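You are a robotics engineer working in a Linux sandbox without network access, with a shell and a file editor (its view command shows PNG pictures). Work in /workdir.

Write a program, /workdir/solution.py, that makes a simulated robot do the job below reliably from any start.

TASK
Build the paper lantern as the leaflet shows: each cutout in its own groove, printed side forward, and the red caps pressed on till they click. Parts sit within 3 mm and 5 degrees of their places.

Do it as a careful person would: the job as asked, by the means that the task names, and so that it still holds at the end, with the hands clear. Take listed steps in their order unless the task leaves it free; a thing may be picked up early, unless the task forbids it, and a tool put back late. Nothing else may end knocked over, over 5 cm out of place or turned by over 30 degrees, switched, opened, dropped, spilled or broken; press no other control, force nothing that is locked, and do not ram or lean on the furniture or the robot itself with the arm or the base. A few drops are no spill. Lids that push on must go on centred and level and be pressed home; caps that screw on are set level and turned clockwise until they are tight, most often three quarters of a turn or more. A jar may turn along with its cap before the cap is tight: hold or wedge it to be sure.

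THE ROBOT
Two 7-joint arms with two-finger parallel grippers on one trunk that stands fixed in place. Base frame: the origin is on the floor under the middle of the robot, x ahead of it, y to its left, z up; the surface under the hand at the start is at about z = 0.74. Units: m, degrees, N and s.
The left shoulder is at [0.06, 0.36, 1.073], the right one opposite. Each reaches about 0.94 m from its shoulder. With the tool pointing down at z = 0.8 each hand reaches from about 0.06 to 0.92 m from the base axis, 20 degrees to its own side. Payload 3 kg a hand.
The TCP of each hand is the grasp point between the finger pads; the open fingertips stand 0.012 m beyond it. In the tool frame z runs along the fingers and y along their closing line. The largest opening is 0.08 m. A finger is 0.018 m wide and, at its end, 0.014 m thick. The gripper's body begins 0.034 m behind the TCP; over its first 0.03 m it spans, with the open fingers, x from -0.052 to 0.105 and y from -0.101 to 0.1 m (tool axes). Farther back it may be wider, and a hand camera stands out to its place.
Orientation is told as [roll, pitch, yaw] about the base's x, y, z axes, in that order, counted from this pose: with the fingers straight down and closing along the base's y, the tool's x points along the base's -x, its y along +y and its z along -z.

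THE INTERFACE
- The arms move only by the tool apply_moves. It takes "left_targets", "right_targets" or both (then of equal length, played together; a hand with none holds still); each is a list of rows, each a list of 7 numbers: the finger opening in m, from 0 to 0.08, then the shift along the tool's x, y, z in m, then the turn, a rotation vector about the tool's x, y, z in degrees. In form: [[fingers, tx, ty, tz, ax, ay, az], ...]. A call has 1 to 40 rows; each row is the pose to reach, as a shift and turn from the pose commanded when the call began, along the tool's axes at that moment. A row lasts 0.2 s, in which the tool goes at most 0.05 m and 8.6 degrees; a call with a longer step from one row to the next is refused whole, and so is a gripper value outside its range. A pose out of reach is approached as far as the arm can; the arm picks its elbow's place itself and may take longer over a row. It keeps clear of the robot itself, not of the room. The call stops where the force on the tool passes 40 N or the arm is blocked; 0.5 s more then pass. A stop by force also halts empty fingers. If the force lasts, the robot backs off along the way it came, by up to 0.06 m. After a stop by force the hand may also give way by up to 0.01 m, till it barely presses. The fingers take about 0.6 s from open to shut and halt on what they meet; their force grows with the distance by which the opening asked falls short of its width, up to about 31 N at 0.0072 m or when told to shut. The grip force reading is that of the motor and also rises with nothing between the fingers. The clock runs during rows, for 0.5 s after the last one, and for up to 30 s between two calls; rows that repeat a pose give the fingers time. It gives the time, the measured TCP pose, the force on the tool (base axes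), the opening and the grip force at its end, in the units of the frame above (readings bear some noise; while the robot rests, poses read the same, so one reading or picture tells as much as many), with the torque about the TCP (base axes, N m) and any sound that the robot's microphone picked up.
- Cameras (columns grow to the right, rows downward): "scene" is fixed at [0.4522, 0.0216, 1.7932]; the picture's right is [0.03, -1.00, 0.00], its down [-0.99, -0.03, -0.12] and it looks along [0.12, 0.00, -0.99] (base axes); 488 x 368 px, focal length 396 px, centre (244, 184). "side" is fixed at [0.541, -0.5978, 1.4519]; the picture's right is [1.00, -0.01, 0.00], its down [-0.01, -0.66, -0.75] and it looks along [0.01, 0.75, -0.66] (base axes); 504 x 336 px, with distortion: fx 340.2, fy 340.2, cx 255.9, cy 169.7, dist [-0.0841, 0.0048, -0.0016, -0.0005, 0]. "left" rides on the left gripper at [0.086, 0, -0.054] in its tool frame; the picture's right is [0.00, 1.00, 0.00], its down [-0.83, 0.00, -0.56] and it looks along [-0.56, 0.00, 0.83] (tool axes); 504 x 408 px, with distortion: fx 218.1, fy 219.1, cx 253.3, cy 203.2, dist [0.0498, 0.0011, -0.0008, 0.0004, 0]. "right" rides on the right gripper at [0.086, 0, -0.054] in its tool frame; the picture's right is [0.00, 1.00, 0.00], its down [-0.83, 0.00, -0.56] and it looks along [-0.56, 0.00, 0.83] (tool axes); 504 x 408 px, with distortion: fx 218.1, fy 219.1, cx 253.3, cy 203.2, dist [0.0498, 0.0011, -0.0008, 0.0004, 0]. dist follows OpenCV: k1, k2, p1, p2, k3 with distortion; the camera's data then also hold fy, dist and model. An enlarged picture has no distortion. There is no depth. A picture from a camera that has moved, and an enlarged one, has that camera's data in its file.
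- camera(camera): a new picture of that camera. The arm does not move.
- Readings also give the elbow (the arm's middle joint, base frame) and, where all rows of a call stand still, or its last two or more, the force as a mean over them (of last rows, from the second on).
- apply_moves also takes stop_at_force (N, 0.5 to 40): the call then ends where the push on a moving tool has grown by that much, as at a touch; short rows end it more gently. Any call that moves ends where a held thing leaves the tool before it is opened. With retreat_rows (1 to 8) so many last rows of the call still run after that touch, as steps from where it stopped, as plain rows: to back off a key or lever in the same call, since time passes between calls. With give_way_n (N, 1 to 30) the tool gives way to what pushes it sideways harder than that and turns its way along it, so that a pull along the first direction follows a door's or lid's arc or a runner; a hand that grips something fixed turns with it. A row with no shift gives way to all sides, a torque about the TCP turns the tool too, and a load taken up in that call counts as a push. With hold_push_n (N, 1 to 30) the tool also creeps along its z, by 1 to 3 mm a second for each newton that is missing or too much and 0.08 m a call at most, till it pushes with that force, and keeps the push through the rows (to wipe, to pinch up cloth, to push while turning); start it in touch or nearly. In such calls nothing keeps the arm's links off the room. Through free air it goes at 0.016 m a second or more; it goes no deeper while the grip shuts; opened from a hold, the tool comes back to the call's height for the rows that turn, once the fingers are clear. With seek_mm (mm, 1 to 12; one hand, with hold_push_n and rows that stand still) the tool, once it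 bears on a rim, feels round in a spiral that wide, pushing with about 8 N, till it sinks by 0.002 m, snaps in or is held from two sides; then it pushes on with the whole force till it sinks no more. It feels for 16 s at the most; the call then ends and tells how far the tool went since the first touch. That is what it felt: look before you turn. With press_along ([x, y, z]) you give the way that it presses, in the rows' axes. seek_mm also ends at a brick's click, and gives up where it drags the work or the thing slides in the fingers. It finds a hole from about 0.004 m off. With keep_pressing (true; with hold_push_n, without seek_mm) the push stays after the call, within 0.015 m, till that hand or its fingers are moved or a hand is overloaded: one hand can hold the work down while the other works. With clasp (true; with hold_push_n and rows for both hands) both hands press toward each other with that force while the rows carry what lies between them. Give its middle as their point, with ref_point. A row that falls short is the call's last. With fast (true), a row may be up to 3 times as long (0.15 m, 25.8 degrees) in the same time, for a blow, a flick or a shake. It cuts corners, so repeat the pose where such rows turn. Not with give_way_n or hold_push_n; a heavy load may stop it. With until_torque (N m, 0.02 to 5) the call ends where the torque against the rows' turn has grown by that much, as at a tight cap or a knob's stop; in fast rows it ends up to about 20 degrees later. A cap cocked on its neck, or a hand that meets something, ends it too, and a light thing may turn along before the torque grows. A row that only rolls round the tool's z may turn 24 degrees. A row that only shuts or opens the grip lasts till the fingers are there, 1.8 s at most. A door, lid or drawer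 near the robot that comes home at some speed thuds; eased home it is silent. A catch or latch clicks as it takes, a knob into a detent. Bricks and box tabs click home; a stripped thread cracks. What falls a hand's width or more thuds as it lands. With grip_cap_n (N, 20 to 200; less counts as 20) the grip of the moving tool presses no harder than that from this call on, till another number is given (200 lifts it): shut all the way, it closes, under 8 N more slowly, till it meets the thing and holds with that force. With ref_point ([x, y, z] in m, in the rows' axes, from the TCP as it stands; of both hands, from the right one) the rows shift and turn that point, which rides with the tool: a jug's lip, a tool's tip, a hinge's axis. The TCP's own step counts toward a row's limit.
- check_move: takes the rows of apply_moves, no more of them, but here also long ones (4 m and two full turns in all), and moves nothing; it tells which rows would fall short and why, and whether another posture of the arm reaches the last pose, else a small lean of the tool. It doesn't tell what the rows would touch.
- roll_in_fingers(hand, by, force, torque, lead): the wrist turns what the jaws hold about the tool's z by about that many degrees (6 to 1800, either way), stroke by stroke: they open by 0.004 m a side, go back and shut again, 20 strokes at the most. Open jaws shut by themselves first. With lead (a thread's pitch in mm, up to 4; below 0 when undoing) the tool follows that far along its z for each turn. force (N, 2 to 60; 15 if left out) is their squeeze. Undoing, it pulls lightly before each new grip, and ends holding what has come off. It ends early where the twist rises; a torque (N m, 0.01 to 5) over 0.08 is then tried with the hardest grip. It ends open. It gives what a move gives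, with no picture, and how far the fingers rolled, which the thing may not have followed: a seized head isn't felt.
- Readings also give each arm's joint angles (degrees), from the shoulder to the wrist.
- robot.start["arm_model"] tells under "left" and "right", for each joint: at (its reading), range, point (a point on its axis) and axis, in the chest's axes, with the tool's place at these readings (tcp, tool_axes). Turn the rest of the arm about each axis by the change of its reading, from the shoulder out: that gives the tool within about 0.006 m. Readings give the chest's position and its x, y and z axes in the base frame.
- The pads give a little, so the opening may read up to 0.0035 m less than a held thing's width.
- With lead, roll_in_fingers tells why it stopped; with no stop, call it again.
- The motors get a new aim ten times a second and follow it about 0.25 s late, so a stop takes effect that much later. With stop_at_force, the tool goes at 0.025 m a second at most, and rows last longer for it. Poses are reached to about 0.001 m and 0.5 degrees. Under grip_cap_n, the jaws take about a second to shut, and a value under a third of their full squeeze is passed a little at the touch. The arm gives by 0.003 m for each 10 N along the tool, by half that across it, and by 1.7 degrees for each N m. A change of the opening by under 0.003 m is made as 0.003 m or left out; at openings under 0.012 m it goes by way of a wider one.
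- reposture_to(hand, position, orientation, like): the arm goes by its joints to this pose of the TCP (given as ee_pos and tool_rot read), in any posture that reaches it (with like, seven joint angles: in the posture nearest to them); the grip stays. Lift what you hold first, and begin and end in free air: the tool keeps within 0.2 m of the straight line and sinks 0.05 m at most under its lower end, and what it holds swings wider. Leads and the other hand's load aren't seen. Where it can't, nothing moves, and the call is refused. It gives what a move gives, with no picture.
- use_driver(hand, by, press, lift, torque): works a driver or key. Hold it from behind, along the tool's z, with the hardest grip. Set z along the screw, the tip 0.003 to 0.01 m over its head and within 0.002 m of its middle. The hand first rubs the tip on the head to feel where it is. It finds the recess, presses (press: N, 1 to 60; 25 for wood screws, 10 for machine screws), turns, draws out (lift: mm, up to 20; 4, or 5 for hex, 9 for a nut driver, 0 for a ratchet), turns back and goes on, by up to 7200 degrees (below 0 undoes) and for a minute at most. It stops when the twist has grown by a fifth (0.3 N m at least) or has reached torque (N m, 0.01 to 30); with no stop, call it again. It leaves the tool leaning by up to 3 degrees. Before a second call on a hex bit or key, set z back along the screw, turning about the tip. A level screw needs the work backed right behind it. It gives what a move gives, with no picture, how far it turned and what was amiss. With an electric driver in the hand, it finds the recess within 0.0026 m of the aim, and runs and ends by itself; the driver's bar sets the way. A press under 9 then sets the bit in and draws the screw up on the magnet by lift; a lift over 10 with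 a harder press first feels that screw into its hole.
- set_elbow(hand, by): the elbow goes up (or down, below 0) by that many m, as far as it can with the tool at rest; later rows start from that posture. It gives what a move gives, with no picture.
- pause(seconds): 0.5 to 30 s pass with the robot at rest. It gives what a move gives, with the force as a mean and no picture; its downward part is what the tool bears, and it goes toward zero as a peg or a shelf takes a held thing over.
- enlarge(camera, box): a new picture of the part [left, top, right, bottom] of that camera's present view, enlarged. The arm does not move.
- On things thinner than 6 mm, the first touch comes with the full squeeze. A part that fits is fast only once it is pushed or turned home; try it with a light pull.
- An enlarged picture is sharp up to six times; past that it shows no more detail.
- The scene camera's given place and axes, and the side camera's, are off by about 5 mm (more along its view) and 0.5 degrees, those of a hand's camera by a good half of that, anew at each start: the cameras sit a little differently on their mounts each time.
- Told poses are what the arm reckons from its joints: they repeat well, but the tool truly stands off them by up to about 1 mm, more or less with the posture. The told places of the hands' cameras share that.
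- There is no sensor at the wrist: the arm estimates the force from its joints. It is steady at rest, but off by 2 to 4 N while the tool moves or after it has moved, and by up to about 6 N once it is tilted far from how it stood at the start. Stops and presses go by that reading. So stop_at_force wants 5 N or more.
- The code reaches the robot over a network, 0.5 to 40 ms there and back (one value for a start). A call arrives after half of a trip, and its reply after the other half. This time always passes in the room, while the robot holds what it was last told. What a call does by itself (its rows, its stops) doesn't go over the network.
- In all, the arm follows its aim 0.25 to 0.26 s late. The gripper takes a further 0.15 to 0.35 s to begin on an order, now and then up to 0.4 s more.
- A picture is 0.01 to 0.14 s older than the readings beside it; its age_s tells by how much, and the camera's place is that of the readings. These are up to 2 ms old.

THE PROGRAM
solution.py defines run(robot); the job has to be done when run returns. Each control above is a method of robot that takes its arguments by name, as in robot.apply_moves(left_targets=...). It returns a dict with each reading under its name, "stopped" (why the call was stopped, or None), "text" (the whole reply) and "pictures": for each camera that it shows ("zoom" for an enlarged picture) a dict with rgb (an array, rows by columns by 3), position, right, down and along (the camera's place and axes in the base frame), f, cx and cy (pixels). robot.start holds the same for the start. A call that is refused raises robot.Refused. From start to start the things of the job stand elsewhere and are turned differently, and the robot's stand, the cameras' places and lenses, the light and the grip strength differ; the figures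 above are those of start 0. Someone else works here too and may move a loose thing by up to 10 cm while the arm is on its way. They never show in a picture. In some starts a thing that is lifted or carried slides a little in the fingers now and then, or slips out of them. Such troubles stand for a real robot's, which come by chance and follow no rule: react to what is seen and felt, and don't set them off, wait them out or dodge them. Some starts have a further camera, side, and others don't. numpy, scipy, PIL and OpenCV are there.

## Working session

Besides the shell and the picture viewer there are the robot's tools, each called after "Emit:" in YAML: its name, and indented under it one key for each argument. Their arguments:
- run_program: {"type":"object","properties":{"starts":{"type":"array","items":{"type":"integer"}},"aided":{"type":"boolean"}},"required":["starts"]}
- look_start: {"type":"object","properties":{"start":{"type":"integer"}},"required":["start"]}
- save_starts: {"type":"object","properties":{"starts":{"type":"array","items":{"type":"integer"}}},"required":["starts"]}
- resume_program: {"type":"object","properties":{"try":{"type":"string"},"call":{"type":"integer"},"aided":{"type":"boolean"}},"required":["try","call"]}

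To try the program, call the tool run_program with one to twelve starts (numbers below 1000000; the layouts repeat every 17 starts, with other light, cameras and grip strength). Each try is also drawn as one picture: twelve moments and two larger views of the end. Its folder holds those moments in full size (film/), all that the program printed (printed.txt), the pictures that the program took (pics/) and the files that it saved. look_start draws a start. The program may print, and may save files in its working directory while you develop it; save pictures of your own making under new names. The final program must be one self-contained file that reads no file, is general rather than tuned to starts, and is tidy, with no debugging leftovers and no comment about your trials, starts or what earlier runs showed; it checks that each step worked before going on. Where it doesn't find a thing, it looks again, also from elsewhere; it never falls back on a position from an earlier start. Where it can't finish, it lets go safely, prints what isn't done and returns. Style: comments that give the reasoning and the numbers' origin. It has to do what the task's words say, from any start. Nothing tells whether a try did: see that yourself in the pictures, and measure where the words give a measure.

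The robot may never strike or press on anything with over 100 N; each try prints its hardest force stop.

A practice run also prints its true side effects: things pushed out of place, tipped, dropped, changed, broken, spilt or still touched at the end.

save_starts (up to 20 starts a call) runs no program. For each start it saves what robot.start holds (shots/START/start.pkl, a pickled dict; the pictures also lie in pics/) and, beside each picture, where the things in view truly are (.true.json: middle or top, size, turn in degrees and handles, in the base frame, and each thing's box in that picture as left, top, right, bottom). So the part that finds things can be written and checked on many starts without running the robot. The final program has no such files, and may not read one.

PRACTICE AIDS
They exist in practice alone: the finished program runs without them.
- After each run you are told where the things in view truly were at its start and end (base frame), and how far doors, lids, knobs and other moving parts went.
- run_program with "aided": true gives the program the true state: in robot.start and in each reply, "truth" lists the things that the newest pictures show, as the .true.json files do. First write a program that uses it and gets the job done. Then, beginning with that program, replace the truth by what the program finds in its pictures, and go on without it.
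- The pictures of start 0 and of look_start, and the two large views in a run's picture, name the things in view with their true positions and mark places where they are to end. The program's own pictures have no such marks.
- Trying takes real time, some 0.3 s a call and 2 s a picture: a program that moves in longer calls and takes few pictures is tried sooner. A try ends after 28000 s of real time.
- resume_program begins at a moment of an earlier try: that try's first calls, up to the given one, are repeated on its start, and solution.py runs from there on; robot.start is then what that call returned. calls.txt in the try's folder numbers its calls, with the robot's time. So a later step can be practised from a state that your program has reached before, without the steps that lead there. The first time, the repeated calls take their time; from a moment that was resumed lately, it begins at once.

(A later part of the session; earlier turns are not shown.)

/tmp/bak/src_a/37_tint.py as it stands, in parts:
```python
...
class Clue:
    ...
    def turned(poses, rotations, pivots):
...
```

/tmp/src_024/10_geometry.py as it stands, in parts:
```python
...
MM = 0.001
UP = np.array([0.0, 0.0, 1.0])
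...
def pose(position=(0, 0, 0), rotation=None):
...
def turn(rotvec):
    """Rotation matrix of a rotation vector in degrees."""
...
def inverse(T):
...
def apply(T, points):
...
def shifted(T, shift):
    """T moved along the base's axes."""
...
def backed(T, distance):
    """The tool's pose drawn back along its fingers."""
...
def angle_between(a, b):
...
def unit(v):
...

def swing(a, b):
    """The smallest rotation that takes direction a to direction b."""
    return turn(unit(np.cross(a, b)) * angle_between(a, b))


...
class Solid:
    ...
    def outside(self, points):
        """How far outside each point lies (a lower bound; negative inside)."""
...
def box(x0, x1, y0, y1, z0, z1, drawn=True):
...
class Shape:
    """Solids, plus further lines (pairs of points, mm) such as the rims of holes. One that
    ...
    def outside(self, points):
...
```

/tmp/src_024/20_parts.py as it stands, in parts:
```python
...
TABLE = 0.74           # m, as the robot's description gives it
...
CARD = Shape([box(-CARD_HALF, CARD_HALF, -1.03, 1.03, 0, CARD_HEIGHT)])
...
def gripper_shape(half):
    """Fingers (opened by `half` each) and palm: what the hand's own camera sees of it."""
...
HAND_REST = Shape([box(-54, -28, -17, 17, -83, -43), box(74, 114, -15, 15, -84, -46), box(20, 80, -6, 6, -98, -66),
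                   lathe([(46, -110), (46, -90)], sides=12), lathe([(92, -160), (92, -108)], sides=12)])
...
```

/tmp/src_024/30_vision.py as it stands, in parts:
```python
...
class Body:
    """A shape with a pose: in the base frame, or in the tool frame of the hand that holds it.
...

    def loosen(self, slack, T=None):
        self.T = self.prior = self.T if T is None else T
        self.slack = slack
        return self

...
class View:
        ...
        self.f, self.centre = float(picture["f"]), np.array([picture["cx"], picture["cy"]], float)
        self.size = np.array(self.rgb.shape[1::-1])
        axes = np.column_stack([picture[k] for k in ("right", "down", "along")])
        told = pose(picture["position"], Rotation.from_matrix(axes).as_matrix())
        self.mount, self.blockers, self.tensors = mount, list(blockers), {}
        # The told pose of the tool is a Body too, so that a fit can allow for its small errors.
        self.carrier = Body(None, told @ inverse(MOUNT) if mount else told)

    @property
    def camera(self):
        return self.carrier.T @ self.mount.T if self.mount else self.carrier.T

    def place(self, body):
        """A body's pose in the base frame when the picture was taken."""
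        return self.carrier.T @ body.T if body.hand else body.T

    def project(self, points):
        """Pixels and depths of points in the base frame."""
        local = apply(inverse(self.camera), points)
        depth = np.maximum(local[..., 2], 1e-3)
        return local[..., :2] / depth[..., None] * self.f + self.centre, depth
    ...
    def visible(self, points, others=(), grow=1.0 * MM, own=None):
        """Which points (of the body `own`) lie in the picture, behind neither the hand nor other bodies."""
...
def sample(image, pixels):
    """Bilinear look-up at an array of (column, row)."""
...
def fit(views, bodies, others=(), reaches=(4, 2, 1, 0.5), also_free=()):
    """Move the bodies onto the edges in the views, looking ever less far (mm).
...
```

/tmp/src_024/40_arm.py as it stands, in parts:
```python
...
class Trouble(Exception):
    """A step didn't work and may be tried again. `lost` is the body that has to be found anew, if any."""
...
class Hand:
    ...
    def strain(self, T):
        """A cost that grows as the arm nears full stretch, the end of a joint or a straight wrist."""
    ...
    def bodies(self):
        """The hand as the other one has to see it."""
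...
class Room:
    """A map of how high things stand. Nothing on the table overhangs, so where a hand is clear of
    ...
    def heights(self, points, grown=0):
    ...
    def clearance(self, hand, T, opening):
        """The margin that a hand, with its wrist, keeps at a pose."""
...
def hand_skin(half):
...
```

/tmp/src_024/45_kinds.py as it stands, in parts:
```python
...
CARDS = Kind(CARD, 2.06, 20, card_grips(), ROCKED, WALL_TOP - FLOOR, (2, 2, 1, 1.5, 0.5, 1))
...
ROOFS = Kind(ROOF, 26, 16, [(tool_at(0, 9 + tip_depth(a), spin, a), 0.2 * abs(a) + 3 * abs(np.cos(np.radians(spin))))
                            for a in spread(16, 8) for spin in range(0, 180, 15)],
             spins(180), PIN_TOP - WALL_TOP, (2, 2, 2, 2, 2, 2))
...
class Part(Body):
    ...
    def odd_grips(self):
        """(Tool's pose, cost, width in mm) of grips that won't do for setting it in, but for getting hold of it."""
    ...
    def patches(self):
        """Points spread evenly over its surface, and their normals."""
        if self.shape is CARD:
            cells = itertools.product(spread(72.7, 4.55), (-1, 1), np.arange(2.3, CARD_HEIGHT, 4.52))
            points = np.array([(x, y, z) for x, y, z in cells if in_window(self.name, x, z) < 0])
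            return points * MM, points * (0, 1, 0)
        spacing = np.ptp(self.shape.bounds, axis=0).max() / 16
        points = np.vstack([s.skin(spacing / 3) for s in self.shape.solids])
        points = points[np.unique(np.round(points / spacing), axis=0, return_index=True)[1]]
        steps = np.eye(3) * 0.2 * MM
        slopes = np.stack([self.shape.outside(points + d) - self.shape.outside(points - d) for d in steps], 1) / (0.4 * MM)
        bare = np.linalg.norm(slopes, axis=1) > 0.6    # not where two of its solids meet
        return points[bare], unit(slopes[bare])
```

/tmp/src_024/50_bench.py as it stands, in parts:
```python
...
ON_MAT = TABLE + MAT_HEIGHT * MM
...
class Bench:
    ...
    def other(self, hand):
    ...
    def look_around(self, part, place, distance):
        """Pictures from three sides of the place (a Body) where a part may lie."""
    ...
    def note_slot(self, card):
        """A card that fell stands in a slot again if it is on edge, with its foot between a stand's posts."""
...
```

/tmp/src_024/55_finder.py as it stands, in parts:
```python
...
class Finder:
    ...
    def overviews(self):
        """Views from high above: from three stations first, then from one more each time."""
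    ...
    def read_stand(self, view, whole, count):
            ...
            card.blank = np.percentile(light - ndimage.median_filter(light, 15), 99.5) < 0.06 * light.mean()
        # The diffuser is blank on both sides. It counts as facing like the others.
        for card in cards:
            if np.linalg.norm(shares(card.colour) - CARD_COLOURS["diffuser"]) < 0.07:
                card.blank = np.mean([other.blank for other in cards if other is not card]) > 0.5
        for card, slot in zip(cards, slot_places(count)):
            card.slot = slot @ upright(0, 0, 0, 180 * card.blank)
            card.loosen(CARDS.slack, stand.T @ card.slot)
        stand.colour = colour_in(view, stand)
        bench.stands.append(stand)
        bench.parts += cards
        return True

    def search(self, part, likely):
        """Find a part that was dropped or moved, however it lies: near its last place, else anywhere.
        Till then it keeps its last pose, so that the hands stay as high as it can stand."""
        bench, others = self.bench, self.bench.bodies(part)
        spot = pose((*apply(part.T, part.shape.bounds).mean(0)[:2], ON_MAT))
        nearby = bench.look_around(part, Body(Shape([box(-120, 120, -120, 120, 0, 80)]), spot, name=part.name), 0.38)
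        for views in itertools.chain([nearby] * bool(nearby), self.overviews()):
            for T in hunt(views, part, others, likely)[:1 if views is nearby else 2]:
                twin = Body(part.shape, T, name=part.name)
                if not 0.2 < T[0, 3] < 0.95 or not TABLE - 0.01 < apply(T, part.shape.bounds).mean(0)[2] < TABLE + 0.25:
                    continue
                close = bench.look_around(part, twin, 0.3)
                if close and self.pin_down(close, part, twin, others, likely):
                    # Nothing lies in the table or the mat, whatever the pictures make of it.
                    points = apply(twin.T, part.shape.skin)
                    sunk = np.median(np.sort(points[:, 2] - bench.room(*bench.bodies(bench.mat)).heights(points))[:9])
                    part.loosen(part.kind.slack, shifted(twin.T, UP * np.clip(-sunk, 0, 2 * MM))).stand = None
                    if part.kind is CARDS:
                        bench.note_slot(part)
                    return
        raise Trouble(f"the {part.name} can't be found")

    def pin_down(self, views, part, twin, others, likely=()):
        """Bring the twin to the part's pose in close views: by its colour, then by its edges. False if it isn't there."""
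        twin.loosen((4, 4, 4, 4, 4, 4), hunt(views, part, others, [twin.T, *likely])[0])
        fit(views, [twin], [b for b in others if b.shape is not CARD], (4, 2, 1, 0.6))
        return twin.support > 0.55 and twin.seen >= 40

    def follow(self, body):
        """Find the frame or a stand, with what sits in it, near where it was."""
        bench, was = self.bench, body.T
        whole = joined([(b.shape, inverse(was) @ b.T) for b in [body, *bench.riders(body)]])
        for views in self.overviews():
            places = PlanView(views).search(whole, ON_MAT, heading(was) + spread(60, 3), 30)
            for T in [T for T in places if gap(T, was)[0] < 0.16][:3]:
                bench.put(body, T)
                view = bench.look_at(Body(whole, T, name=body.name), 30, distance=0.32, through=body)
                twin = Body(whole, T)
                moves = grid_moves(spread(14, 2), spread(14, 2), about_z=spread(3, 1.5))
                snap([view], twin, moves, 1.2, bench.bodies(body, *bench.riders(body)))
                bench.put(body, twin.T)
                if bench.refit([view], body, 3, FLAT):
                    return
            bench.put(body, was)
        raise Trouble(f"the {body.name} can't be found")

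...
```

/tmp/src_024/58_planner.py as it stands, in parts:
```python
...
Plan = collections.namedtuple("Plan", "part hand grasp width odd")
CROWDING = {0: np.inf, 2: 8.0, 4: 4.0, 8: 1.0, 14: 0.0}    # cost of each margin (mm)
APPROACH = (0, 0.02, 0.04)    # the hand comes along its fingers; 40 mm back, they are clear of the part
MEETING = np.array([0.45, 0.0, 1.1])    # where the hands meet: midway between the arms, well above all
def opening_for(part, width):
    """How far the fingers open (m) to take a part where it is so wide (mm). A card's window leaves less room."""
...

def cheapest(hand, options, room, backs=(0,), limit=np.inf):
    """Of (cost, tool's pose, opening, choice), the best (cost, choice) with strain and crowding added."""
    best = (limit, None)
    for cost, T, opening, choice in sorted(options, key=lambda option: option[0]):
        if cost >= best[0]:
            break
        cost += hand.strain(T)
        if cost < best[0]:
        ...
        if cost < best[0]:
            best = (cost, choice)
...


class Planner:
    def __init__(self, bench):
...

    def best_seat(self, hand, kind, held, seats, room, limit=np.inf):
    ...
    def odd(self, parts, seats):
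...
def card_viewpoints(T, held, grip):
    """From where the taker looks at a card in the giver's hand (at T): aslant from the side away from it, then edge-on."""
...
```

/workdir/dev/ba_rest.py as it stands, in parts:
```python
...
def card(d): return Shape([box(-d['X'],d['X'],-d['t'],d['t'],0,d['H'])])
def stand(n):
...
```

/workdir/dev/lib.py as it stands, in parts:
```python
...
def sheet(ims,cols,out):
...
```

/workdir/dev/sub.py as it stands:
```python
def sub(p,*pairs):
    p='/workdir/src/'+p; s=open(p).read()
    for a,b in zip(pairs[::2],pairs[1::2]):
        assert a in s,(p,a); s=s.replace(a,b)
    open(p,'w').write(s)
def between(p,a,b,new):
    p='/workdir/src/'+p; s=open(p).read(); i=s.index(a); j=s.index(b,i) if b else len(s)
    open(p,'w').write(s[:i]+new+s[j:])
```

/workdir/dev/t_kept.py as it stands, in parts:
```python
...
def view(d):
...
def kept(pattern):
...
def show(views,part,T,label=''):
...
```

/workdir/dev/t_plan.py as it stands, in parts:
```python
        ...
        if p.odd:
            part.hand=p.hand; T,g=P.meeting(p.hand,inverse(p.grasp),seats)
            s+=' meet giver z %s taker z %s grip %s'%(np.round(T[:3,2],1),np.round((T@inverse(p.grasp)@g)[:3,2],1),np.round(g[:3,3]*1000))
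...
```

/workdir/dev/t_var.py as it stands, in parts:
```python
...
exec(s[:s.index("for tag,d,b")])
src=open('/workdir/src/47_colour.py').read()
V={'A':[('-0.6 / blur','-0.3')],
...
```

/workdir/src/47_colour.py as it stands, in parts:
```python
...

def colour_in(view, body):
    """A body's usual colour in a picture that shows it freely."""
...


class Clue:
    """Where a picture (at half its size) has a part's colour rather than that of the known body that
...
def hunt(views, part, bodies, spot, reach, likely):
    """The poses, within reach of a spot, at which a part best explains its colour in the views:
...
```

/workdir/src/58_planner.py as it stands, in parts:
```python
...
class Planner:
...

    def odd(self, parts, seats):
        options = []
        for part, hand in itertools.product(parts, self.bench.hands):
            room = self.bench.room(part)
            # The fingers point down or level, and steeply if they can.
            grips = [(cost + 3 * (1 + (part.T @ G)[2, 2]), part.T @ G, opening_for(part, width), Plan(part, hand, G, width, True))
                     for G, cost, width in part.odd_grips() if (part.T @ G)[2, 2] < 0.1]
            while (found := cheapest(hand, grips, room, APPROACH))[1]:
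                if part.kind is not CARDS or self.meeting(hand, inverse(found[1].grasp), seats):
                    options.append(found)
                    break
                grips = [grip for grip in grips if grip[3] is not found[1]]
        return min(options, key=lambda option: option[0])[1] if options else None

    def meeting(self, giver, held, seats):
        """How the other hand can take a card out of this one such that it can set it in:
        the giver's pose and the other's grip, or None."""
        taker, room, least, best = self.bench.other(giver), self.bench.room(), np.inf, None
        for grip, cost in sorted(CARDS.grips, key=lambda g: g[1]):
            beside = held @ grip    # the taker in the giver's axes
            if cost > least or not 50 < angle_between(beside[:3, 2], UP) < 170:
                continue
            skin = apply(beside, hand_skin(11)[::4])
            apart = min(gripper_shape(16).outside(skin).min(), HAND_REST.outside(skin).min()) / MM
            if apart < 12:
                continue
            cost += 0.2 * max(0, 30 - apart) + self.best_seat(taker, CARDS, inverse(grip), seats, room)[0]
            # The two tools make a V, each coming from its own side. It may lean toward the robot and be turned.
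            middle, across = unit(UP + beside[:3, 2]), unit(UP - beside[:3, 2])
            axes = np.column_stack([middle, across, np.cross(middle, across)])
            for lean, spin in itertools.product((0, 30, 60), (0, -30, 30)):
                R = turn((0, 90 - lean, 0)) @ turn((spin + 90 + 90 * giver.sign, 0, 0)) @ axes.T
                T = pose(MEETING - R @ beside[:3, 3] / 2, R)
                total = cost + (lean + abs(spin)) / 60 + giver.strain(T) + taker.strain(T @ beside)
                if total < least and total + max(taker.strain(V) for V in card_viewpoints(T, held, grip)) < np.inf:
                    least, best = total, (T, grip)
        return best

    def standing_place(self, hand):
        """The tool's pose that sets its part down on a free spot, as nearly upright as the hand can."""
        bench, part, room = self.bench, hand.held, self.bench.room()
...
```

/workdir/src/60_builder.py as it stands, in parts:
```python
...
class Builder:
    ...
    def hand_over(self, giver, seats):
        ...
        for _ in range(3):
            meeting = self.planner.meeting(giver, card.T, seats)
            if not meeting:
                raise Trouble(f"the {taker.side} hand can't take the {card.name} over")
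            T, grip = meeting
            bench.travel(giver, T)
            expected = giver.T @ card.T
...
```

View /workdir/v/a.png

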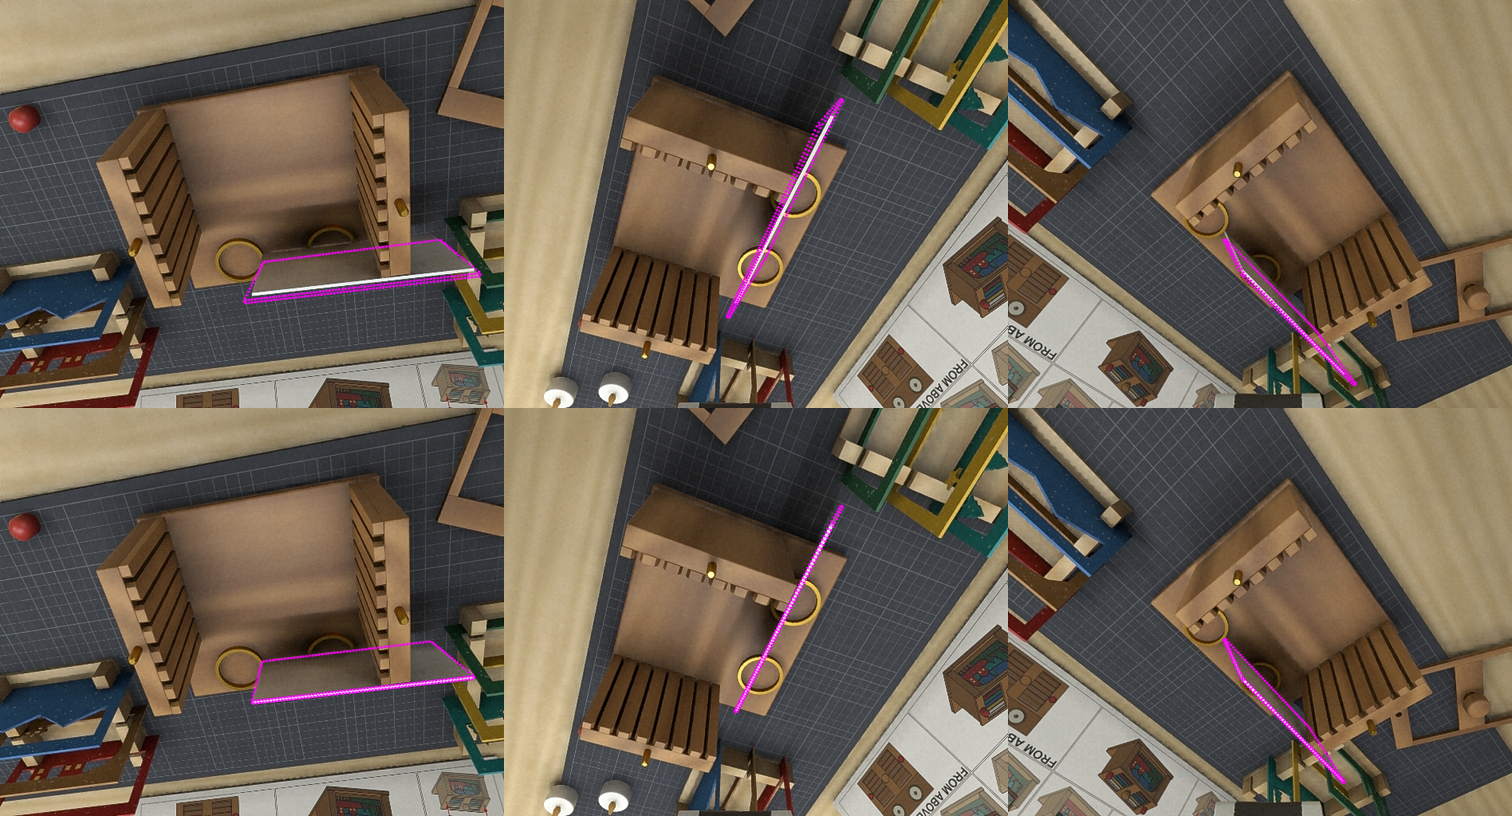

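```bash
cd /workdir; python - <<'EOF'
exec(open('dev/sub.py').read())
between('47_colour.py','def colour_in','class Clue','''def colour_in(view, body, others=()):
    """A body's usual colour in a picture."""
    points = apply(body.T, evenly(body.shape.skin, 4 * MM))
    shown = view.visible(points, [body], -0.1 * MM) & view.visible(points, others)
    return np.median(sample(view.smooth, view.project(points[shown])[0]), 0)


''')
sub('10_geometry.py','''def swing(a, b):''','''def evenly(points, spacing):
    """One of the points from each cube of this size."""
    return points[np.unique(np.round(points / spacing), axis=0, return_index=True)[1]]


def swing(a, b):''')
sub('45_kinds.py','''        points = np.vstack([s.skin(spacing / 3) for s in self.shape.solids])
        points = points[np.unique(np.round(points / spacing), axis=0, return_index=True)[1]]
''','''        points = evenly(np.vstack([s.skin(spacing / 3) for s in self.shape.solids]), spacing)
''')
sub('55_finder.py','stand.colour = colour_in(view, stand)','stand.colour = colour_in(view, stand, cards)')
between('55_finder.py','    def search(','    def follow(','''    def search(self, part, likely):
        """Find a part that was dropped or moved, however it lies: near its last place, then further off.
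        Till then it keeps its last pose, so that the hands stay as high as it can stand."""
        bench, others = self.bench, self.bench.bodies(part)
        spot = np.r_[part.middle[:2], ON_MAT + 0.05]
        place = Body(Shape([box(-120, 120, -120, 120, -50, 30)]), pose(spot), name=part.name)
        far = 0.3 if part.kind in (CARDS, ROOFS) else 0.7    # round things roll
        rounds = ((views, far) for views in itertools.islice(self.overviews(), 0, None, 2))
        for views, reach in itertools.chain([(bench.look_around(part, place, 0.38), 0.17)], rounds):
            for T in hunt(views, part, others, spot, reach, likely)[:2] if views else ():
                twin = Body(part.shape, T, name=part.name)
                if twin.middle[0] < 0.2 or not TABLE - 0.01 < twin.middle[2] < TABLE + 0.25:
                    continue
                close = bench.look_around(part, twin, 0.3)
                if close and self.pin_down(close, part, twin, others, likely):
                    # Nothing lies in the table or the mat, whatever the pictures make of it.
                    points = apply(twin.T, part.shape.skin)
                    sunk = np.median(np.sort(points[:, 2] - Room([bench.mat], TABLE).heights(points))[:9])
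                    part.loosen(part.kind.slack, shifted(twin.T, UP * np.clip(-sunk, 0, 2 * MM))).stand = None
                    if part.kind is CARDS:
                        bench.note_slot(part)
                    return
        raise Trouble(f"the {part.name} can't be found")

    def pin_down(self, views, part, twin, others, likely=()):
        """Bring the twin to the part's pose in close views, by its colour and then by its edges. Where some
        of it lies in shadow, its colour leads further astray. False if it isn't there."""
        T = hunt(views, part, others, twin.middle, 0.06, [twin.T, *likely])[0]
        fits = [Body(part.shape, T, (slack,) * 6, name=part.name) for slack in (4, 15)]
        for body, reaches in zip(fits, ((4, 2, 1, 0.6), (12, 8, 8, 4, 4, 2, 1, 0.6))):
            fit(views, [body], [b for b in others if b.shape is not CARD], reaches)
        best = fits[fits[1].support > fits[0].support + 0.1]
        twin.T = best.T
        return best.support > 0.6 and best.seen >= 40

''')
sub('30_vision.py','''    def loosen(self''','''    @property
    def middle(self):
        return apply(self.T, self.shape.bounds.mean(0))

    def loosen(self''')
between('58_planner.py','    def odd(','    def standing_place','''    def odd(self, parts, seats):
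        options = []
        for part, hand in itertools.product(parts, self.bench.hands):
            room = self.bench.room(part)
            final = self.final_grips(self.bench.other(hand), seats) if part.kind is CARDS else None
            # The fingers point down or level, and steeply if they can.
            plans = [(cost, part.T @ G, Plan(part, hand, G, width, True)) for G, cost, width in part.odd_grips()]
            grips = [(cost + 3 * (1 + T[2, 2]), T, opening_for(part, plan.width), plan)
                     for cost, T, plan in plans if T[2, 2] < 0.1]
            for _ in range(12):
                cost, plan = cheapest(hand, grips, room, APPROACH)
                if not plan or final is None:
                    options.append((cost, plan))
                    break
                options.append((cost + self.meeting(hand, inverse(plan.grasp), final, 15)[0], plan))
                grips = [grip for grip in grips if grip[3] is not plan]
        cost, plan = min(options, key=lambda option: option[0])
        return plan if cost < np.inf else None

    def final_grips(self, hand, seats):
        """(Cost, grip) of the grips with which a hand can set a card in, best first."""
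        room = self.bench.room()
        grips = [(cost + self.best_seat(hand, CARDS, inverse(G), seats, room)[0], G) for G, cost in CARDS.grips]
        return sorted(grips, key=lambda grip: grip[0])

    def meeting(self, giver, held, grips, margin):
        """How the other hand can take a card out of this one with one of these grips, keeping so many mm off:
        the cost, the giver's pose and the grip."""
        taker, best = self.bench.other(giver), (np.inf, None, None)
        for cost, grip in grips:
            beside = held @ grip    # the taker in the giver's axes
            if cost >= best[0] or not 50 < angle_between(beside[:3, 2], UP) < 170:
                continue
            skin = apply(beside, hand_skin(11)[::4])
            apart = min(gripper_shape(16).outside(skin).min(), HAND_REST.outside(skin).min()) / MM
            if apart < margin:
                continue
            # The two tools make a V, each coming from its own side. It may lean toward the robot and be turned.
            middle, across = unit(UP + beside[:3, 2]), unit(UP - beside[:3, 2])
            axes = np.column_stack([middle, across, np.cross(middle, across)])
            for lean, spin in itertools.product((0, 30, 60), (0, -25, 25, -50, 50)):
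                R = turn((0, 90 - lean, 0)) @ turn((spin + 90 + 90 * giver.sign, 0, 0)) @ axes.T
                T = pose(MEETING - R @ beside[:3, 3] / 2, R)
                total = cost + 0.2 * max(0, 30 - apart) + (lean + abs(spin)) / 40
                for hand, V in [(giver, T), (taker, T @ beside), *((taker, V) for V in card_viewpoints(T, held, grip))]:
                    total += hand.strain(V) / 2 if total < best[0] else 0
                if total < best[0]:
                    best = (total, T, grip)
        return best

''')
sub('60_builder.py','''            meeting = self.planner.meeting(giver, card.T, seats)
            if not meeting:
                raise Trouble(f"the {taker.side} hand can't take the {card.name} over")
            T, grip = meeting
''','''            _, T, grip = self.planner.meeting(giver, card.T, self.planner.final_grips(taker, seats), 8)
            if T is None:
                raise Trouble(f"the {taker.side} hand can't take the {card.name} over")
''')
EOF
sed -i 's/part.hand=p.hand; T,g=P.meeting(p.hand,inverse(p.grasp),seats)/part.hand=p.hand; cc,T,g=P.meeting(p.hand,inverse(p.grasp),P.final_grips(b.other(p.hand),seats),8); s+=" cost %.1f"%cc/' dev/t_plan.py; python dev/t_plan.py 1.0 1.2 10.0 10.1 11.0 11.2 13.2 4.1 5.0 3.2
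```

```text
  1.0   forest at [562. -90. 786.] normal tilt 30 | left odd 1 w 14 grasp [ 0. 12. 97.] tool tilt 30 20.9s cost 11.0 meet giver z [ 0.  -0.7 -0.7] taker z [-0.   0.7 -0.7] grip [-55.   0. 102.]
  1.2      fir at [663. 105. 760.] normal tilt 167 | left odd 1 w 9 grasp [ 70. -14.  52.] tool tilt 2 14.2s cost 4.0 meet giver z [ 0.  -0.8 -0.6] taker z [-0.   0.8 -0.6] grip [ 15.  -0. 102.]
 10.0 mountain at [696. -99. 777.] normal tilt 7 | right odd 1 w 14 grasp [40. 15. 97.] tool tilt 31 17.1s cost 5.9 meet giver z [ 0.   0.7 -0.7] taker z [ 0.  -0.7 -0.7] grip [-25.   0. 102.]
 10.1   forest at [759. 280. 757.] normal tilt 147 | NONE 3.2s
 11.0     star at [598. 267. 791.] normal tilt 22 | left odd 1 w 14 grasp [40. 15.  7.] tool tilt 8 7.7s cost 5.5 meet giver z [ 0.  -0.7 -0.7] taker z [-0.   0.7 -0.7] grip [-35.   0. 101.]
 11.2   forest at [813. 325. 779.] normal tilt 157 | left odd 1 w 9 grasp [-70. -12.  78.] tool tilt 23 5.0s cost 25.1 meet giver z [ 0.  -0.7 -0.7] taker z [-0.   0.7 -0.7] grip [ 15.  -0. 104.]
 13.2  village at [652. 140. 860.] normal tilt 27 | left odd 1 w 2 grasp [60.  0.  0.] tool tilt 64 10.0s cost 1.8 meet giver z [ 0.  -1.  -0.3] taker z [-0.   1.  -0.3] grip [-15.   0. 101.]
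  3.2 mountain at [689.  48. 737.] normal tilt 61 | NONE 3.2s
  4.1 mountain at [692. -90. 771.] normal tilt 16 | right odd 1 w 9 grasp [70. 15. 78.] tool tilt 18 11.0s cost 5.9 meet giver z [ 0.   0.9 -0.5] taker z [ 0.  -0.9 -0.5] grip [ 15.  -0. 102.]
  5.0   forest at [723. 121. 759.] normal tilt 170 | left odd 1 w 14 grasp [-40. -12.  97.] tool tilt 10 6.8s cost 6.6 meet giver z [ 0.  -0.7 -0.7] taker z [-0.   0.7 -0.7] grip [ 15.  -0. 102.]
```

```bash
cd /workdir; python - <<'EOF'
exec(open('dev/sub.py').read())
between('58_planner.py','def cheapest(','class Planner','''def cheapest(hand, options, room, backs=(0,), limit=np.inf, sequel=None):
    """Of (cost, tool's pose, opening, choice), the best (cost, choice) under the limit, with strain and crowding
    added, and what `sequel(choice, limit)` says the next step would cost."""
    least, best = limit, None
    for cost, T, opening, choice in sorted(options, key=lambda option: option[0]):
        if cost >= least:
            break
        cost += hand.strain(T)
        if cost < least:
            cost += max(CROWDING[room.clearance(hand, backed(T, back), opening)] for back in backs)
        if cost < least and sequel:
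            cost += sequel(choice, least - cost)
        if cost < least:
            least, best = cost, choice
    return (np.inf, None) if best is None else (least, best)


''')
between('58_planner.py','    def odd(','    def final_grips','''    def odd(self, parts, seats):
        least, best = np.inf, None
        for part, hand in itertools.product(parts, self.bench.hands):
            # The fingers point down or level, and steeply if they can.
            options = [(cost + 3 * (1 + T[2, 2]), T, opening_for(part, width), Plan(part, hand, G, width, True))
                       for G, cost, width in part.odd_grips() if (T := part.T @ G)[2, 2] < 0.1]
            final = part.kind is CARDS and self.final_grips(self.bench.other(hand), seats)
            sequel = final and (lambda plan, limit: self.meeting(hand, inverse(plan.grasp), final, 15, limit)[0])
            cost, plan = cheapest(hand, options, self.bench.room(part), APPROACH, least, sequel)
            if plan:
                least, best = cost, plan
        return best

''')
sub('58_planner.py','def meeting(self, giver, held, grips, margin):','def meeting(self, giver, held, grips, margin, limit=np.inf):',
'self.bench.other(giver), (np.inf, None, None)','self.bench.other(giver), (limit, None, None)')
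EOF
python dev/t_plan.py 1.0 1.2 10.0 11.2 13.2
cat > dev/cfg.py <<'EOF'
SEED = 0
STEPS = DROPS = ('tealight', 'roof', 'cap')
EOF
python dev/build.py dev/hook.py dev/keep.py dev/cfg.py dev/slip.py
```

```text
  1.0   forest at [562. -90. 786.] normal tilt 30 | left odd 1 w 14 grasp [ 0. 12. 97.] tool tilt 30 7.4s cost 11.0 meet giver z [ 0.  -0.7 -0.7] taker z [-0.   0.7 -0.7] grip [-55.   0. 102.]
  1.2      fir at [663. 105. 760.] normal tilt 167 | left odd 1 w 9 grasp [ 70. -14.  52.] tool tilt 2 6.0s cost 4.0 meet giver z [ 0.  -0.8 -0.6] taker z [-0.   0.8 -0.6] grip [ 15.  -0. 102.]
 10.0 mountain at [696. -99. 777.] normal tilt 7 | right odd 1 w 14 grasp [40. 15. 97.] tool tilt 31 11.1s cost 5.9 meet giver z [ 0.   0.7 -0.7] taker z [ 0.  -0.7 -0.7] grip [-25.   0. 102.]
 11.2   forest at [813. 325. 779.] normal tilt 157 | left odd 1 w 9 grasp [-70. -12.  78.] tool tilt 23 3.8s cost 25.1 meet giver z [ 0.  -0.7 -0.7] taker z [-0.   0.7 -0.7] grip [ 15.  -0. 104.]
 13.2  village at [652. 140. 860.] normal tilt 27 | left odd 1 w 2 grasp [60.  0.  0.] tool tilt 64 6.1s cost 1.8 meet giver z [ 0.  -1.  -0.3] taker z [-0.   1.  -0.3] grip [-15.   0. 101.]
2252 lines
```

Emit:
run_program:
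  starts: [2,3,4]
  aided: true

```text
start 2: the program crashed; ended at 151 s after 82 calls; force stops 0; side effects: lantern light0 on the floor; picture: runs/025_start2/film.png
truly, at the start (base frame, m): lantern frame middle [0.543, 0.064, 0.815], turned 92.0 degrees; gate cutout middle [0.735, -0.2, 0.806], turned -90.0 degrees; fir cutout middle [0.695, 0.24, 0.806], turned -90.0 degrees; village cutout middle [0.775, -0.2, 0.806], turned -90.0 degrees; forest cutout middle [0.775, 0.24, 0.806], turned -90.0 degrees; mountain cutout middle [0.695, -0.2, 0.806], turned -90.0 degrees; star cutout middle [0.737, 0.24, 0.806], turned -90.0 degrees; diffuser sheet middle [0.815, 0.24, 0.806], turned -90.0 degrees; roof frame middle [0.532, 0.287, 0.763], turned -3.0 degrees; battery tealight middle [0.41, -0.123, 0.759], turned -51.0 degrees; battery tealight middle [0.395, -0.23, 0.759], turned 116.0 degrees; pin cap middle [0.578, -0.151, 0.758], turned 81.0 degrees; pin cap middle [0.659, -0.327, 0.758], turned -2.0 degrees; card stand middle [0.755, 0.24, 0.764], turned -90.0 degrees; card stand middle [0.735, -0.2, 0.764], turned -90.0 degrees; project board middle [0.69, 0.02, 0.744], turned -90.0 degrees
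truly, at the end (base frame, m): lantern frame middle [0.543, 0.064, 0.815], turned 92.0 degrees; gate cutout middle [0.735, -0.2, 0.806], turned -90.0 degrees; fir cutout middle [0.695, 0.24, 0.806], turned -90.0 degrees; village cutout middle [0.775, -0.2, 0.806], turned -90.0 degrees; forest cutout middle [0.775, 0.24, 0.806], turned -90.0 degrees; mountain cutout middle [0.695, -0.2, 0.806], turned -90.0 degrees; star cutout middle [0.737, 0.24, 0.806], turned -90.0 degrees; diffuser sheet middle [0.815, 0.24, 0.806], turned -90.0 degrees; roof frame middle [0.532, 0.287, 0.763], turned -3.0 degrees; battery tealight middle [0.147, -0.231, 0.019], turned -63.0 degrees; battery tealight middle [0.395, -0.23, 0.759], turned 116.0 degrees; pin cap middle [0.578, -0.151, 0.758], turned 81.0 degrees; pin cap middle [0.659, -0.327, 0.758], turned -2.0 degrees
A setback: the tealight slipped out of the fingers.
Traceback (most recent call last):
  File "solution.py", line 2180, in run
    _run(_Spy(robot))
    ~~~~^^^^^^^^^^^^^
  File "solution.py", line 2107, in run
    Builder(robot).build()
    ~~~~~~~~~~~~~~~~~~~~^^
  File "solution.py", line 2084, in build
    self.install(*steps[0])
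    ~~~~~~~~~~~~^^^^^^^^^^^
  File "solution.py", line 2247, in _inst
    _install(self, name, seats); _log('INSTALLED', name)
    ~~~~~~~~^^^^^^^^^^^^^^^^^^^
  File "solution.py", line 2065, in install
    self.find_again(lost, seats)
    ~~~~~~~~~~~~~~~^^^^^^^^^^^^^
  File "solution.py", line 2158, in g
    t = _tm.process_time(); r = f(self, *a, **k)
                                ~^^^^^^^^^^^^^^^
  File "solution.py", line 2036, in find_again
    self.finder.search(body, [body.rested_at, *(frame.T @ seat for seat in seats[::9])])
    ~~~~~~~~~~~~~~~~~~^^^^^^^^^^^^^^^^^^^^^^^^^^^^^^^^^^^^^^^^^^^^^^^^^^^^^^^^^^^^^^^^^^
  File "solution.py", line 1470, in search
    if close and self.pin_down(close, part, twin, others, likely):
                 ~~~~~~~~~~~~~^^^^^^^^^^^^^^^^^^^^^^^^^^^^^^^^^^^
  File "solution.py", line 1487, in pin_down
    best = fits[fits[1].support > fits[0].support + 0.1]
           ~~~~^^^^^^^^^^^^^^^^^^^^^^^^^^^^^^^^^^^^^^^^^
TypeError: list indices must be integers or slices, not numpy.bool

start 3: the program crashed; ended at 154 s after 83 calls; force stops 0; side effects: none; picture: runs/025_start3/film.png
truly, at the start (base frame, m): lantern frame middle [0.594, 0.042, 0.815], turned -90.0 degrees; gate cutout middle [0.735, -0.2, 0.806], turned -90.0 degrees; fir cutout middle [0.695, 0.24, 0.806], turned -90.0 degrees; village cutout middle [0.775, -0.2, 0.806], turned -90.0 degrees; forest cutout middle [0.775, 0.24, 0.806], turned -90.0 degrees; mountain cutout middle [0.695, -0.2, 0.806], turned -90.0 degrees; star cutout middle [0.737, 0.24, 0.806], turned -90.0 degrees; diffuser sheet middle [0.815, 0.24, 0.806], turned -90.0 degrees; roof frame middle [0.537, 0.258, 0.763], turned 62.0 degrees; battery tealight middle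 [0.558, -0.145, 0.767], turned -134.0 degrees; battery tealight middle [0.539, -0.208, 0.767], turned 62.0 degrees; pin cap middle [0.61, -0.213, 0.758], turned 1.0 degrees; pin cap middle [0.653, -0.292, 0.758], turned -139.0 degrees; card stand middle [0.755, 0.24, 0.764], turned -90.0 degrees; project board middle [0.69, 0.02, 0.744], turned -90.0 degrees; card stand middle [0.735, -0.2, 0.764], turned -90.0 degrees
truly, at the end (base frame, m): lantern frame middle [0.594, 0.042, 0.815], turned -89.0 degrees; gate cutout middle [0.735, -0.2, 0.806], turned -90.0 degrees; fir cutout middle [0.695, 0.24, 0.806], turned -90.0 degrees; village cutout middle [0.775, -0.2, 0.806], turned -90.0 degrees; forest cutout middle [0.775, 0.24, 0.806], turned -90.0 degrees; mountain cutout middle [0.695, -0.2, 0.806], turned -90.0 degrees; star cutout middle [0.737, 0.24, 0.806], turned -90.0 degrees; diffuser sheet middle [0.815, 0.24, 0.806], turned -90.0 degrees; roof frame middle [0.537, 0.258, 0.763], turned 62.0 degrees; battery tealight middle [0.558, -0.145, 0.767], turned -134.0 degrees; battery tealight middle [0.646, -0.011, 0.787], turned 109.0 degrees; pin cap middle [0.61, -0.213, 0.758], turned 1.0 degrees; pin cap middle [0.653, -0.292, 0.758], turned -139.0 degrees; project board middle [0.69, 0.02, 0.744], turned -90.0 degrees; card stand middle [0.735, -0.2, 0.764], turned -90.0 degrees; leaflet middle [0.967, -0.029, 0.873], turned -89.0 degrees
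A setback: the tealight slipped out of the fingers.
Traceback (most recent call last):
  File "solution.py", line 2180, in run
    _run(_Spy(robot))
    ~~~~^^^^^^^^^^^^^
  File "solution.py", line 2107, in run
    Builder(robot).build()
    ~~~~~~~~~~~~~~~~~~~~^^
  File "solution.py", line 2084, in build
    self.install(*steps[0])
    ~~~~~~~~~~~~^^^^^^^^^^^
  File "solution.py", line 2247, in _inst
    _install(self, name, seats); _log('INSTALLED', name)
    ~~~~~~~~^^^^^^^^^^^^^^^^^^^
  File "solution.py", line 2065, in install
    self.find_again(lost, seats)
    ~~~~~~~~~~~~~~~^^^^^^^^^^^^^
  File "solution.py", line 2158, in g
    t = _tm.process_time(); r = f(self, *a, **k)
                                ~^^^^^^^^^^^^^^^
  File "solution.py", line 2036, in find_again
    self.finder.search(body, [body.rested_at, *(frame.T @ seat for seat in seats[::9])])
    ~~~~~~~~~~~~~~~~~~^^^^^^^^^^^^^^^^^^^^^^^^^^^^^^^^^^^^^^^^^^^^^^^^^^^^^^^^^^^^^^^^^^
  File "solution.py", line 1470, in search
    if close and self.pin_down(close, part, twin, others, likely):
                 ~~~~~~~~~~~~~^^^^^^^^^^^^^^^^^^^^^^^^^^^^^^^^^^^
  File "solution.py", line 1487, in pin_down
    best = fits[fits[1].support > fits[0].support + 0.1]
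           ~~~~^^^^^^^^^^^^^^^^^^^^^^^^^^^^^^^^^^^^^^^^^
TypeError: list indices must be integers or slices, not numpy.bool

start 4: the program crashed; ended at 159 s after 84 calls; force stops 0; side effects: none; picture: runs/025_start4/film.png
truly, at the start (base frame, m): lantern frame middle [0.677, 0.064, 0.815], turned -112.0 degrees; gate cutout middle [0.785, -0.15, 0.806], turned -90.0 degrees; fir cutout middle [0.745, 0.29, 0.806], turned -90.0 degrees; village cutout middle [0.825, -0.15, 0.806], turned -90.0 degrees; forest cutout middle [0.825, 0.29, 0.806], turned -90.0 degrees; mountain cutout middle [0.745, -0.15, 0.806], turned -90.0 degrees; star cutout middle [0.787, 0.29, 0.806], turned -90.0 degrees; diffuser sheet middle [0.865, 0.29, 0.806], turned -90.0 degrees; roof frame middle [0.606, 0.298, 0.763], turned -99.0 degrees; battery tealight middle [0.567, -0.146, 0.764], turned -126.0 degrees; battery tealight middle [0.649, -0.259, 0.767], turned 94.0 degrees; pin cap middle [0.595, -0.096, 0.758], turned -115.0 degrees; pin cap middle [0.867, -0.229, 0.758], turned -80.0 degrees; project board middle [0.74, 0.07, 0.744], turned -90.0 degrees; card stand middle [0.805, 0.29, 0.764], turned -90.0 degrees; card stand middle [0.785, -0.15, 0.764], turned -90.0 degrees
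truly, at the end (base frame, m): lantern frame middle [0.677, 0.064, 0.815], turned -112.0 degrees; gate cutout middle [0.785, -0.15, 0.806], turned -90.0 degrees; fir cutout middle [0.745, 0.29, 0.806], turned -90.0 degrees; village cutout middle [0.825, -0.15, 0.806], turned -90.0 degrees; forest cutout middle [0.825, 0.29, 0.806], turned -90.0 degrees; mountain cutout middle [0.745, -0.15, 0.806], turned -90.0 degrees; star cutout middle [0.787, 0.29, 0.806], turned -90.0 degrees; diffuser sheet middle [0.865, 0.29, 0.806], turned -90.0 degrees; roof frame middle [0.606, 0.298, 0.763], turned -99.0 degrees; battery tealight middle [0.658, -0.067, 0.767], turned -120.0 degrees; battery tealight middle [0.649, -0.259, 0.767], turned 94.0 degrees; pin cap middle [0.595, -0.096, 0.758], turned -115.0 degrees; pin cap middle [0.867, -0.229, 0.758], turned -80.0 degrees; card stand middle [0.785, -0.15, 0.764], turned -90.0 degrees; project board middle [0.74, 0.07, 0.744], turned -90.0 degrees
A setback: the tealight slipped out of the fingers.
Traceback (most recent call last):
  File "solution.py", line 2180, in run
    _run(_Spy(robot))
    ~~~~^^^^^^^^^^^^^
  File "solution.py", line 2107, in run
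    Builder(robot).build()
    ~~~~~~~~~~~~~~~~~~~~^^
  File "solution.py", line 2084, in build
    self.install(*steps[0])
    ~~~~~~~~~~~~^^^^^^^^^^^
  File "solution.py", line 2247, in _inst
    _install(self, name, seats); _log('INSTALLED', name)
    ~~~~~~~~^^^^^^^^^^^^^^^^^^^
  File "solution.py", line 2065, in install
    self.find_again(lost, seats)
    ~~~~~~~~~~~~~~~^^^^^^^^^^^^^
  File "solution.py", line 2158, in g
    t = _tm.process_time(); r = f(self, *a, **k)
                                ~^^^^^^^^^^^^^^^
  File "solution.py", line 2036, in find_again
    self.finder.search(body, [body.rested_at, *(frame.T @ seat for seat in seats[::9])])
    ~~~~~~~~~~~~~~~~~~^^^^^^^^^^^^^^^^^^^^^^^^^^^^^^^^^^^^^^^^^^^^^^^^^^^^^^^^^^^^^^^^^^
  File "solution.py", line 1470, in search
    if close and self.pin_down(close, part, twin, others, likely):
                 ~~~~~~~~~~~~~^^^^^^^^^^^^^^^^^^^^^^^^^^^^^^^^^^^
  File "solution.py", line 1487, in pin_down
    best = fits[fits[1].support > fits[0].support + 0.1]
           ~~~~^^^^^^^^^^^^^^^^^^^^^^^^^^^^^^^^^^^^^^^^^
TypeError: list indices must be integers or slices, not numpy.bool
```

```bash
cd /workdir; python - <<'EOF'
exec(open('dev/sub.py').read())
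sub('55_finder.py','best = fits[fits[1].support > fits[0].support + 0.1]','best = fits[1] if fits[1].support > fits[0].support + 0.1 else fits[0]')
EOF
grep -hE "DROPPED|truth|hunt|fit \[[0-9]+, [0-9]+, [0-9]+\] tea" runs/025*/log.txt | cut -c1-200
cat > /tmp/t1.py <<'EOF'
exec(open('/workdir/dev/t_kept.py').read())
ims=[]
for tag,h in kept('025*'):
    part=body(h['part'],True); V=[view(v) for v in h['views']]; B=[body(b) for b in h['bodies']]
    if h['args'][1]>.1: continue
    R=hunt(V,part,B,*h['args']); print(tag,part.colour)
    ims+=show(V,part,R[0],tag)
sheet(ims,3,'/workdir/v/a.png')
EOF
python /tmp/t1.py
```

```text
 65 119.4 DROPPED tealight row 5
 66 119.4    truth [('battery tealight', [0.147, -0.231, 0.019], -63.0, 0), ('battery tealight', [0.395, -0.23, 0.759], 116.0, 0)]
 75 133.2   hunt [69, 72, 75] tealight [470 129 902]132 [477 115 834]46 [485 130 820]53 cpu 6.6
 82 151.3   hunt [77, 80, 82] tealight [462 166 948]119 [467 147 859]130 [465 142 896]114 cpu 8.6
 82 151.3   fit [77, 80, 82] tealight 0.29/214 moved [3.7 -4.4 0.2][-6.7 -0.0 2.7] at [463.8 180.1 962.9] -164.6 tilt 124.2
 82 151.3   fit [77, 80, 82] tealight 0.30/204 moved [6.7 -17.2 2.3][-35.8 2.5 21.1] at [469.4 171.9 971.7] 177.1 tilt 143.8
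 65 118.6 DROPPED tealight row 6
 66 118.6    truth [('battery tealight', [0.558, -0.145, 0.767], -134.0, 0), ('battery tealight', [0.646, -0.011, 0.787], 109.0, 0)]
 75 134.1   hunt [69, 72, 75] tealight [652 -15 778]133 [727 -151 786]168 [654 91 746]49 cpu 7.8
 83 154.2   hunt [77, 79, 83] tealight [653 -11 776]130 [653 84 781]0 [540 -209 767]0 cpu 7.1
 83 154.2   fit [77, 79, 83] tealight 0.48/225 moved [-1.3 -2.7 2.5][-7.8 1.2 -0.5] at [638.2 -13.6 784.6] 65.0 tilt 124.8
 83 154.2   fit [77, 79, 83] tealight 0.50/226 moved [-1.0 -3.2 2.6][-10.4 -0.3 1.4] at [638.1 -13.0 784.5] 61.9 tilt 124.4
 69 128.7 DROPPED tealight row 2
 70 128.7    truth [('battery tealight', [0.658, -0.067, 0.767], -120.0, 0), ('battery tealight', [0.649, -0.259, 0.767], 94.0, 0)]
 78 142.2   hunt [73, 75, 78] tealight [654 -71 756]140 [737 -131 759]149 [740 -121 792]103 cpu 7.1
 84 159.3   hunt [80, 82, 84] tealight [652 -67 751]146 [659 -19 734]120 [683 -32 791]96 cpu 7.6
 84 159.3   fit [80, 82, 84] tealight 0.80/226 moved [4.1 2.9 1.8][13.7 -28.3 6.2] at [657.3 -65.4 768.8] -149.8 tilt 176.8
 84 159.3   fit [80, 82, 84] tealight 0.84/222 moved [4.1 2.8 2.2][12.5 -30.1 8.0] at [657.2 -65.5 768.5] -151.9 tilt 178.5
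025_start2:82 [164.33 150.02 123.03]
025_start3:83 [150.65 136.15 107.45]
025_start4:84 [187.73 163.07 130.06]
```

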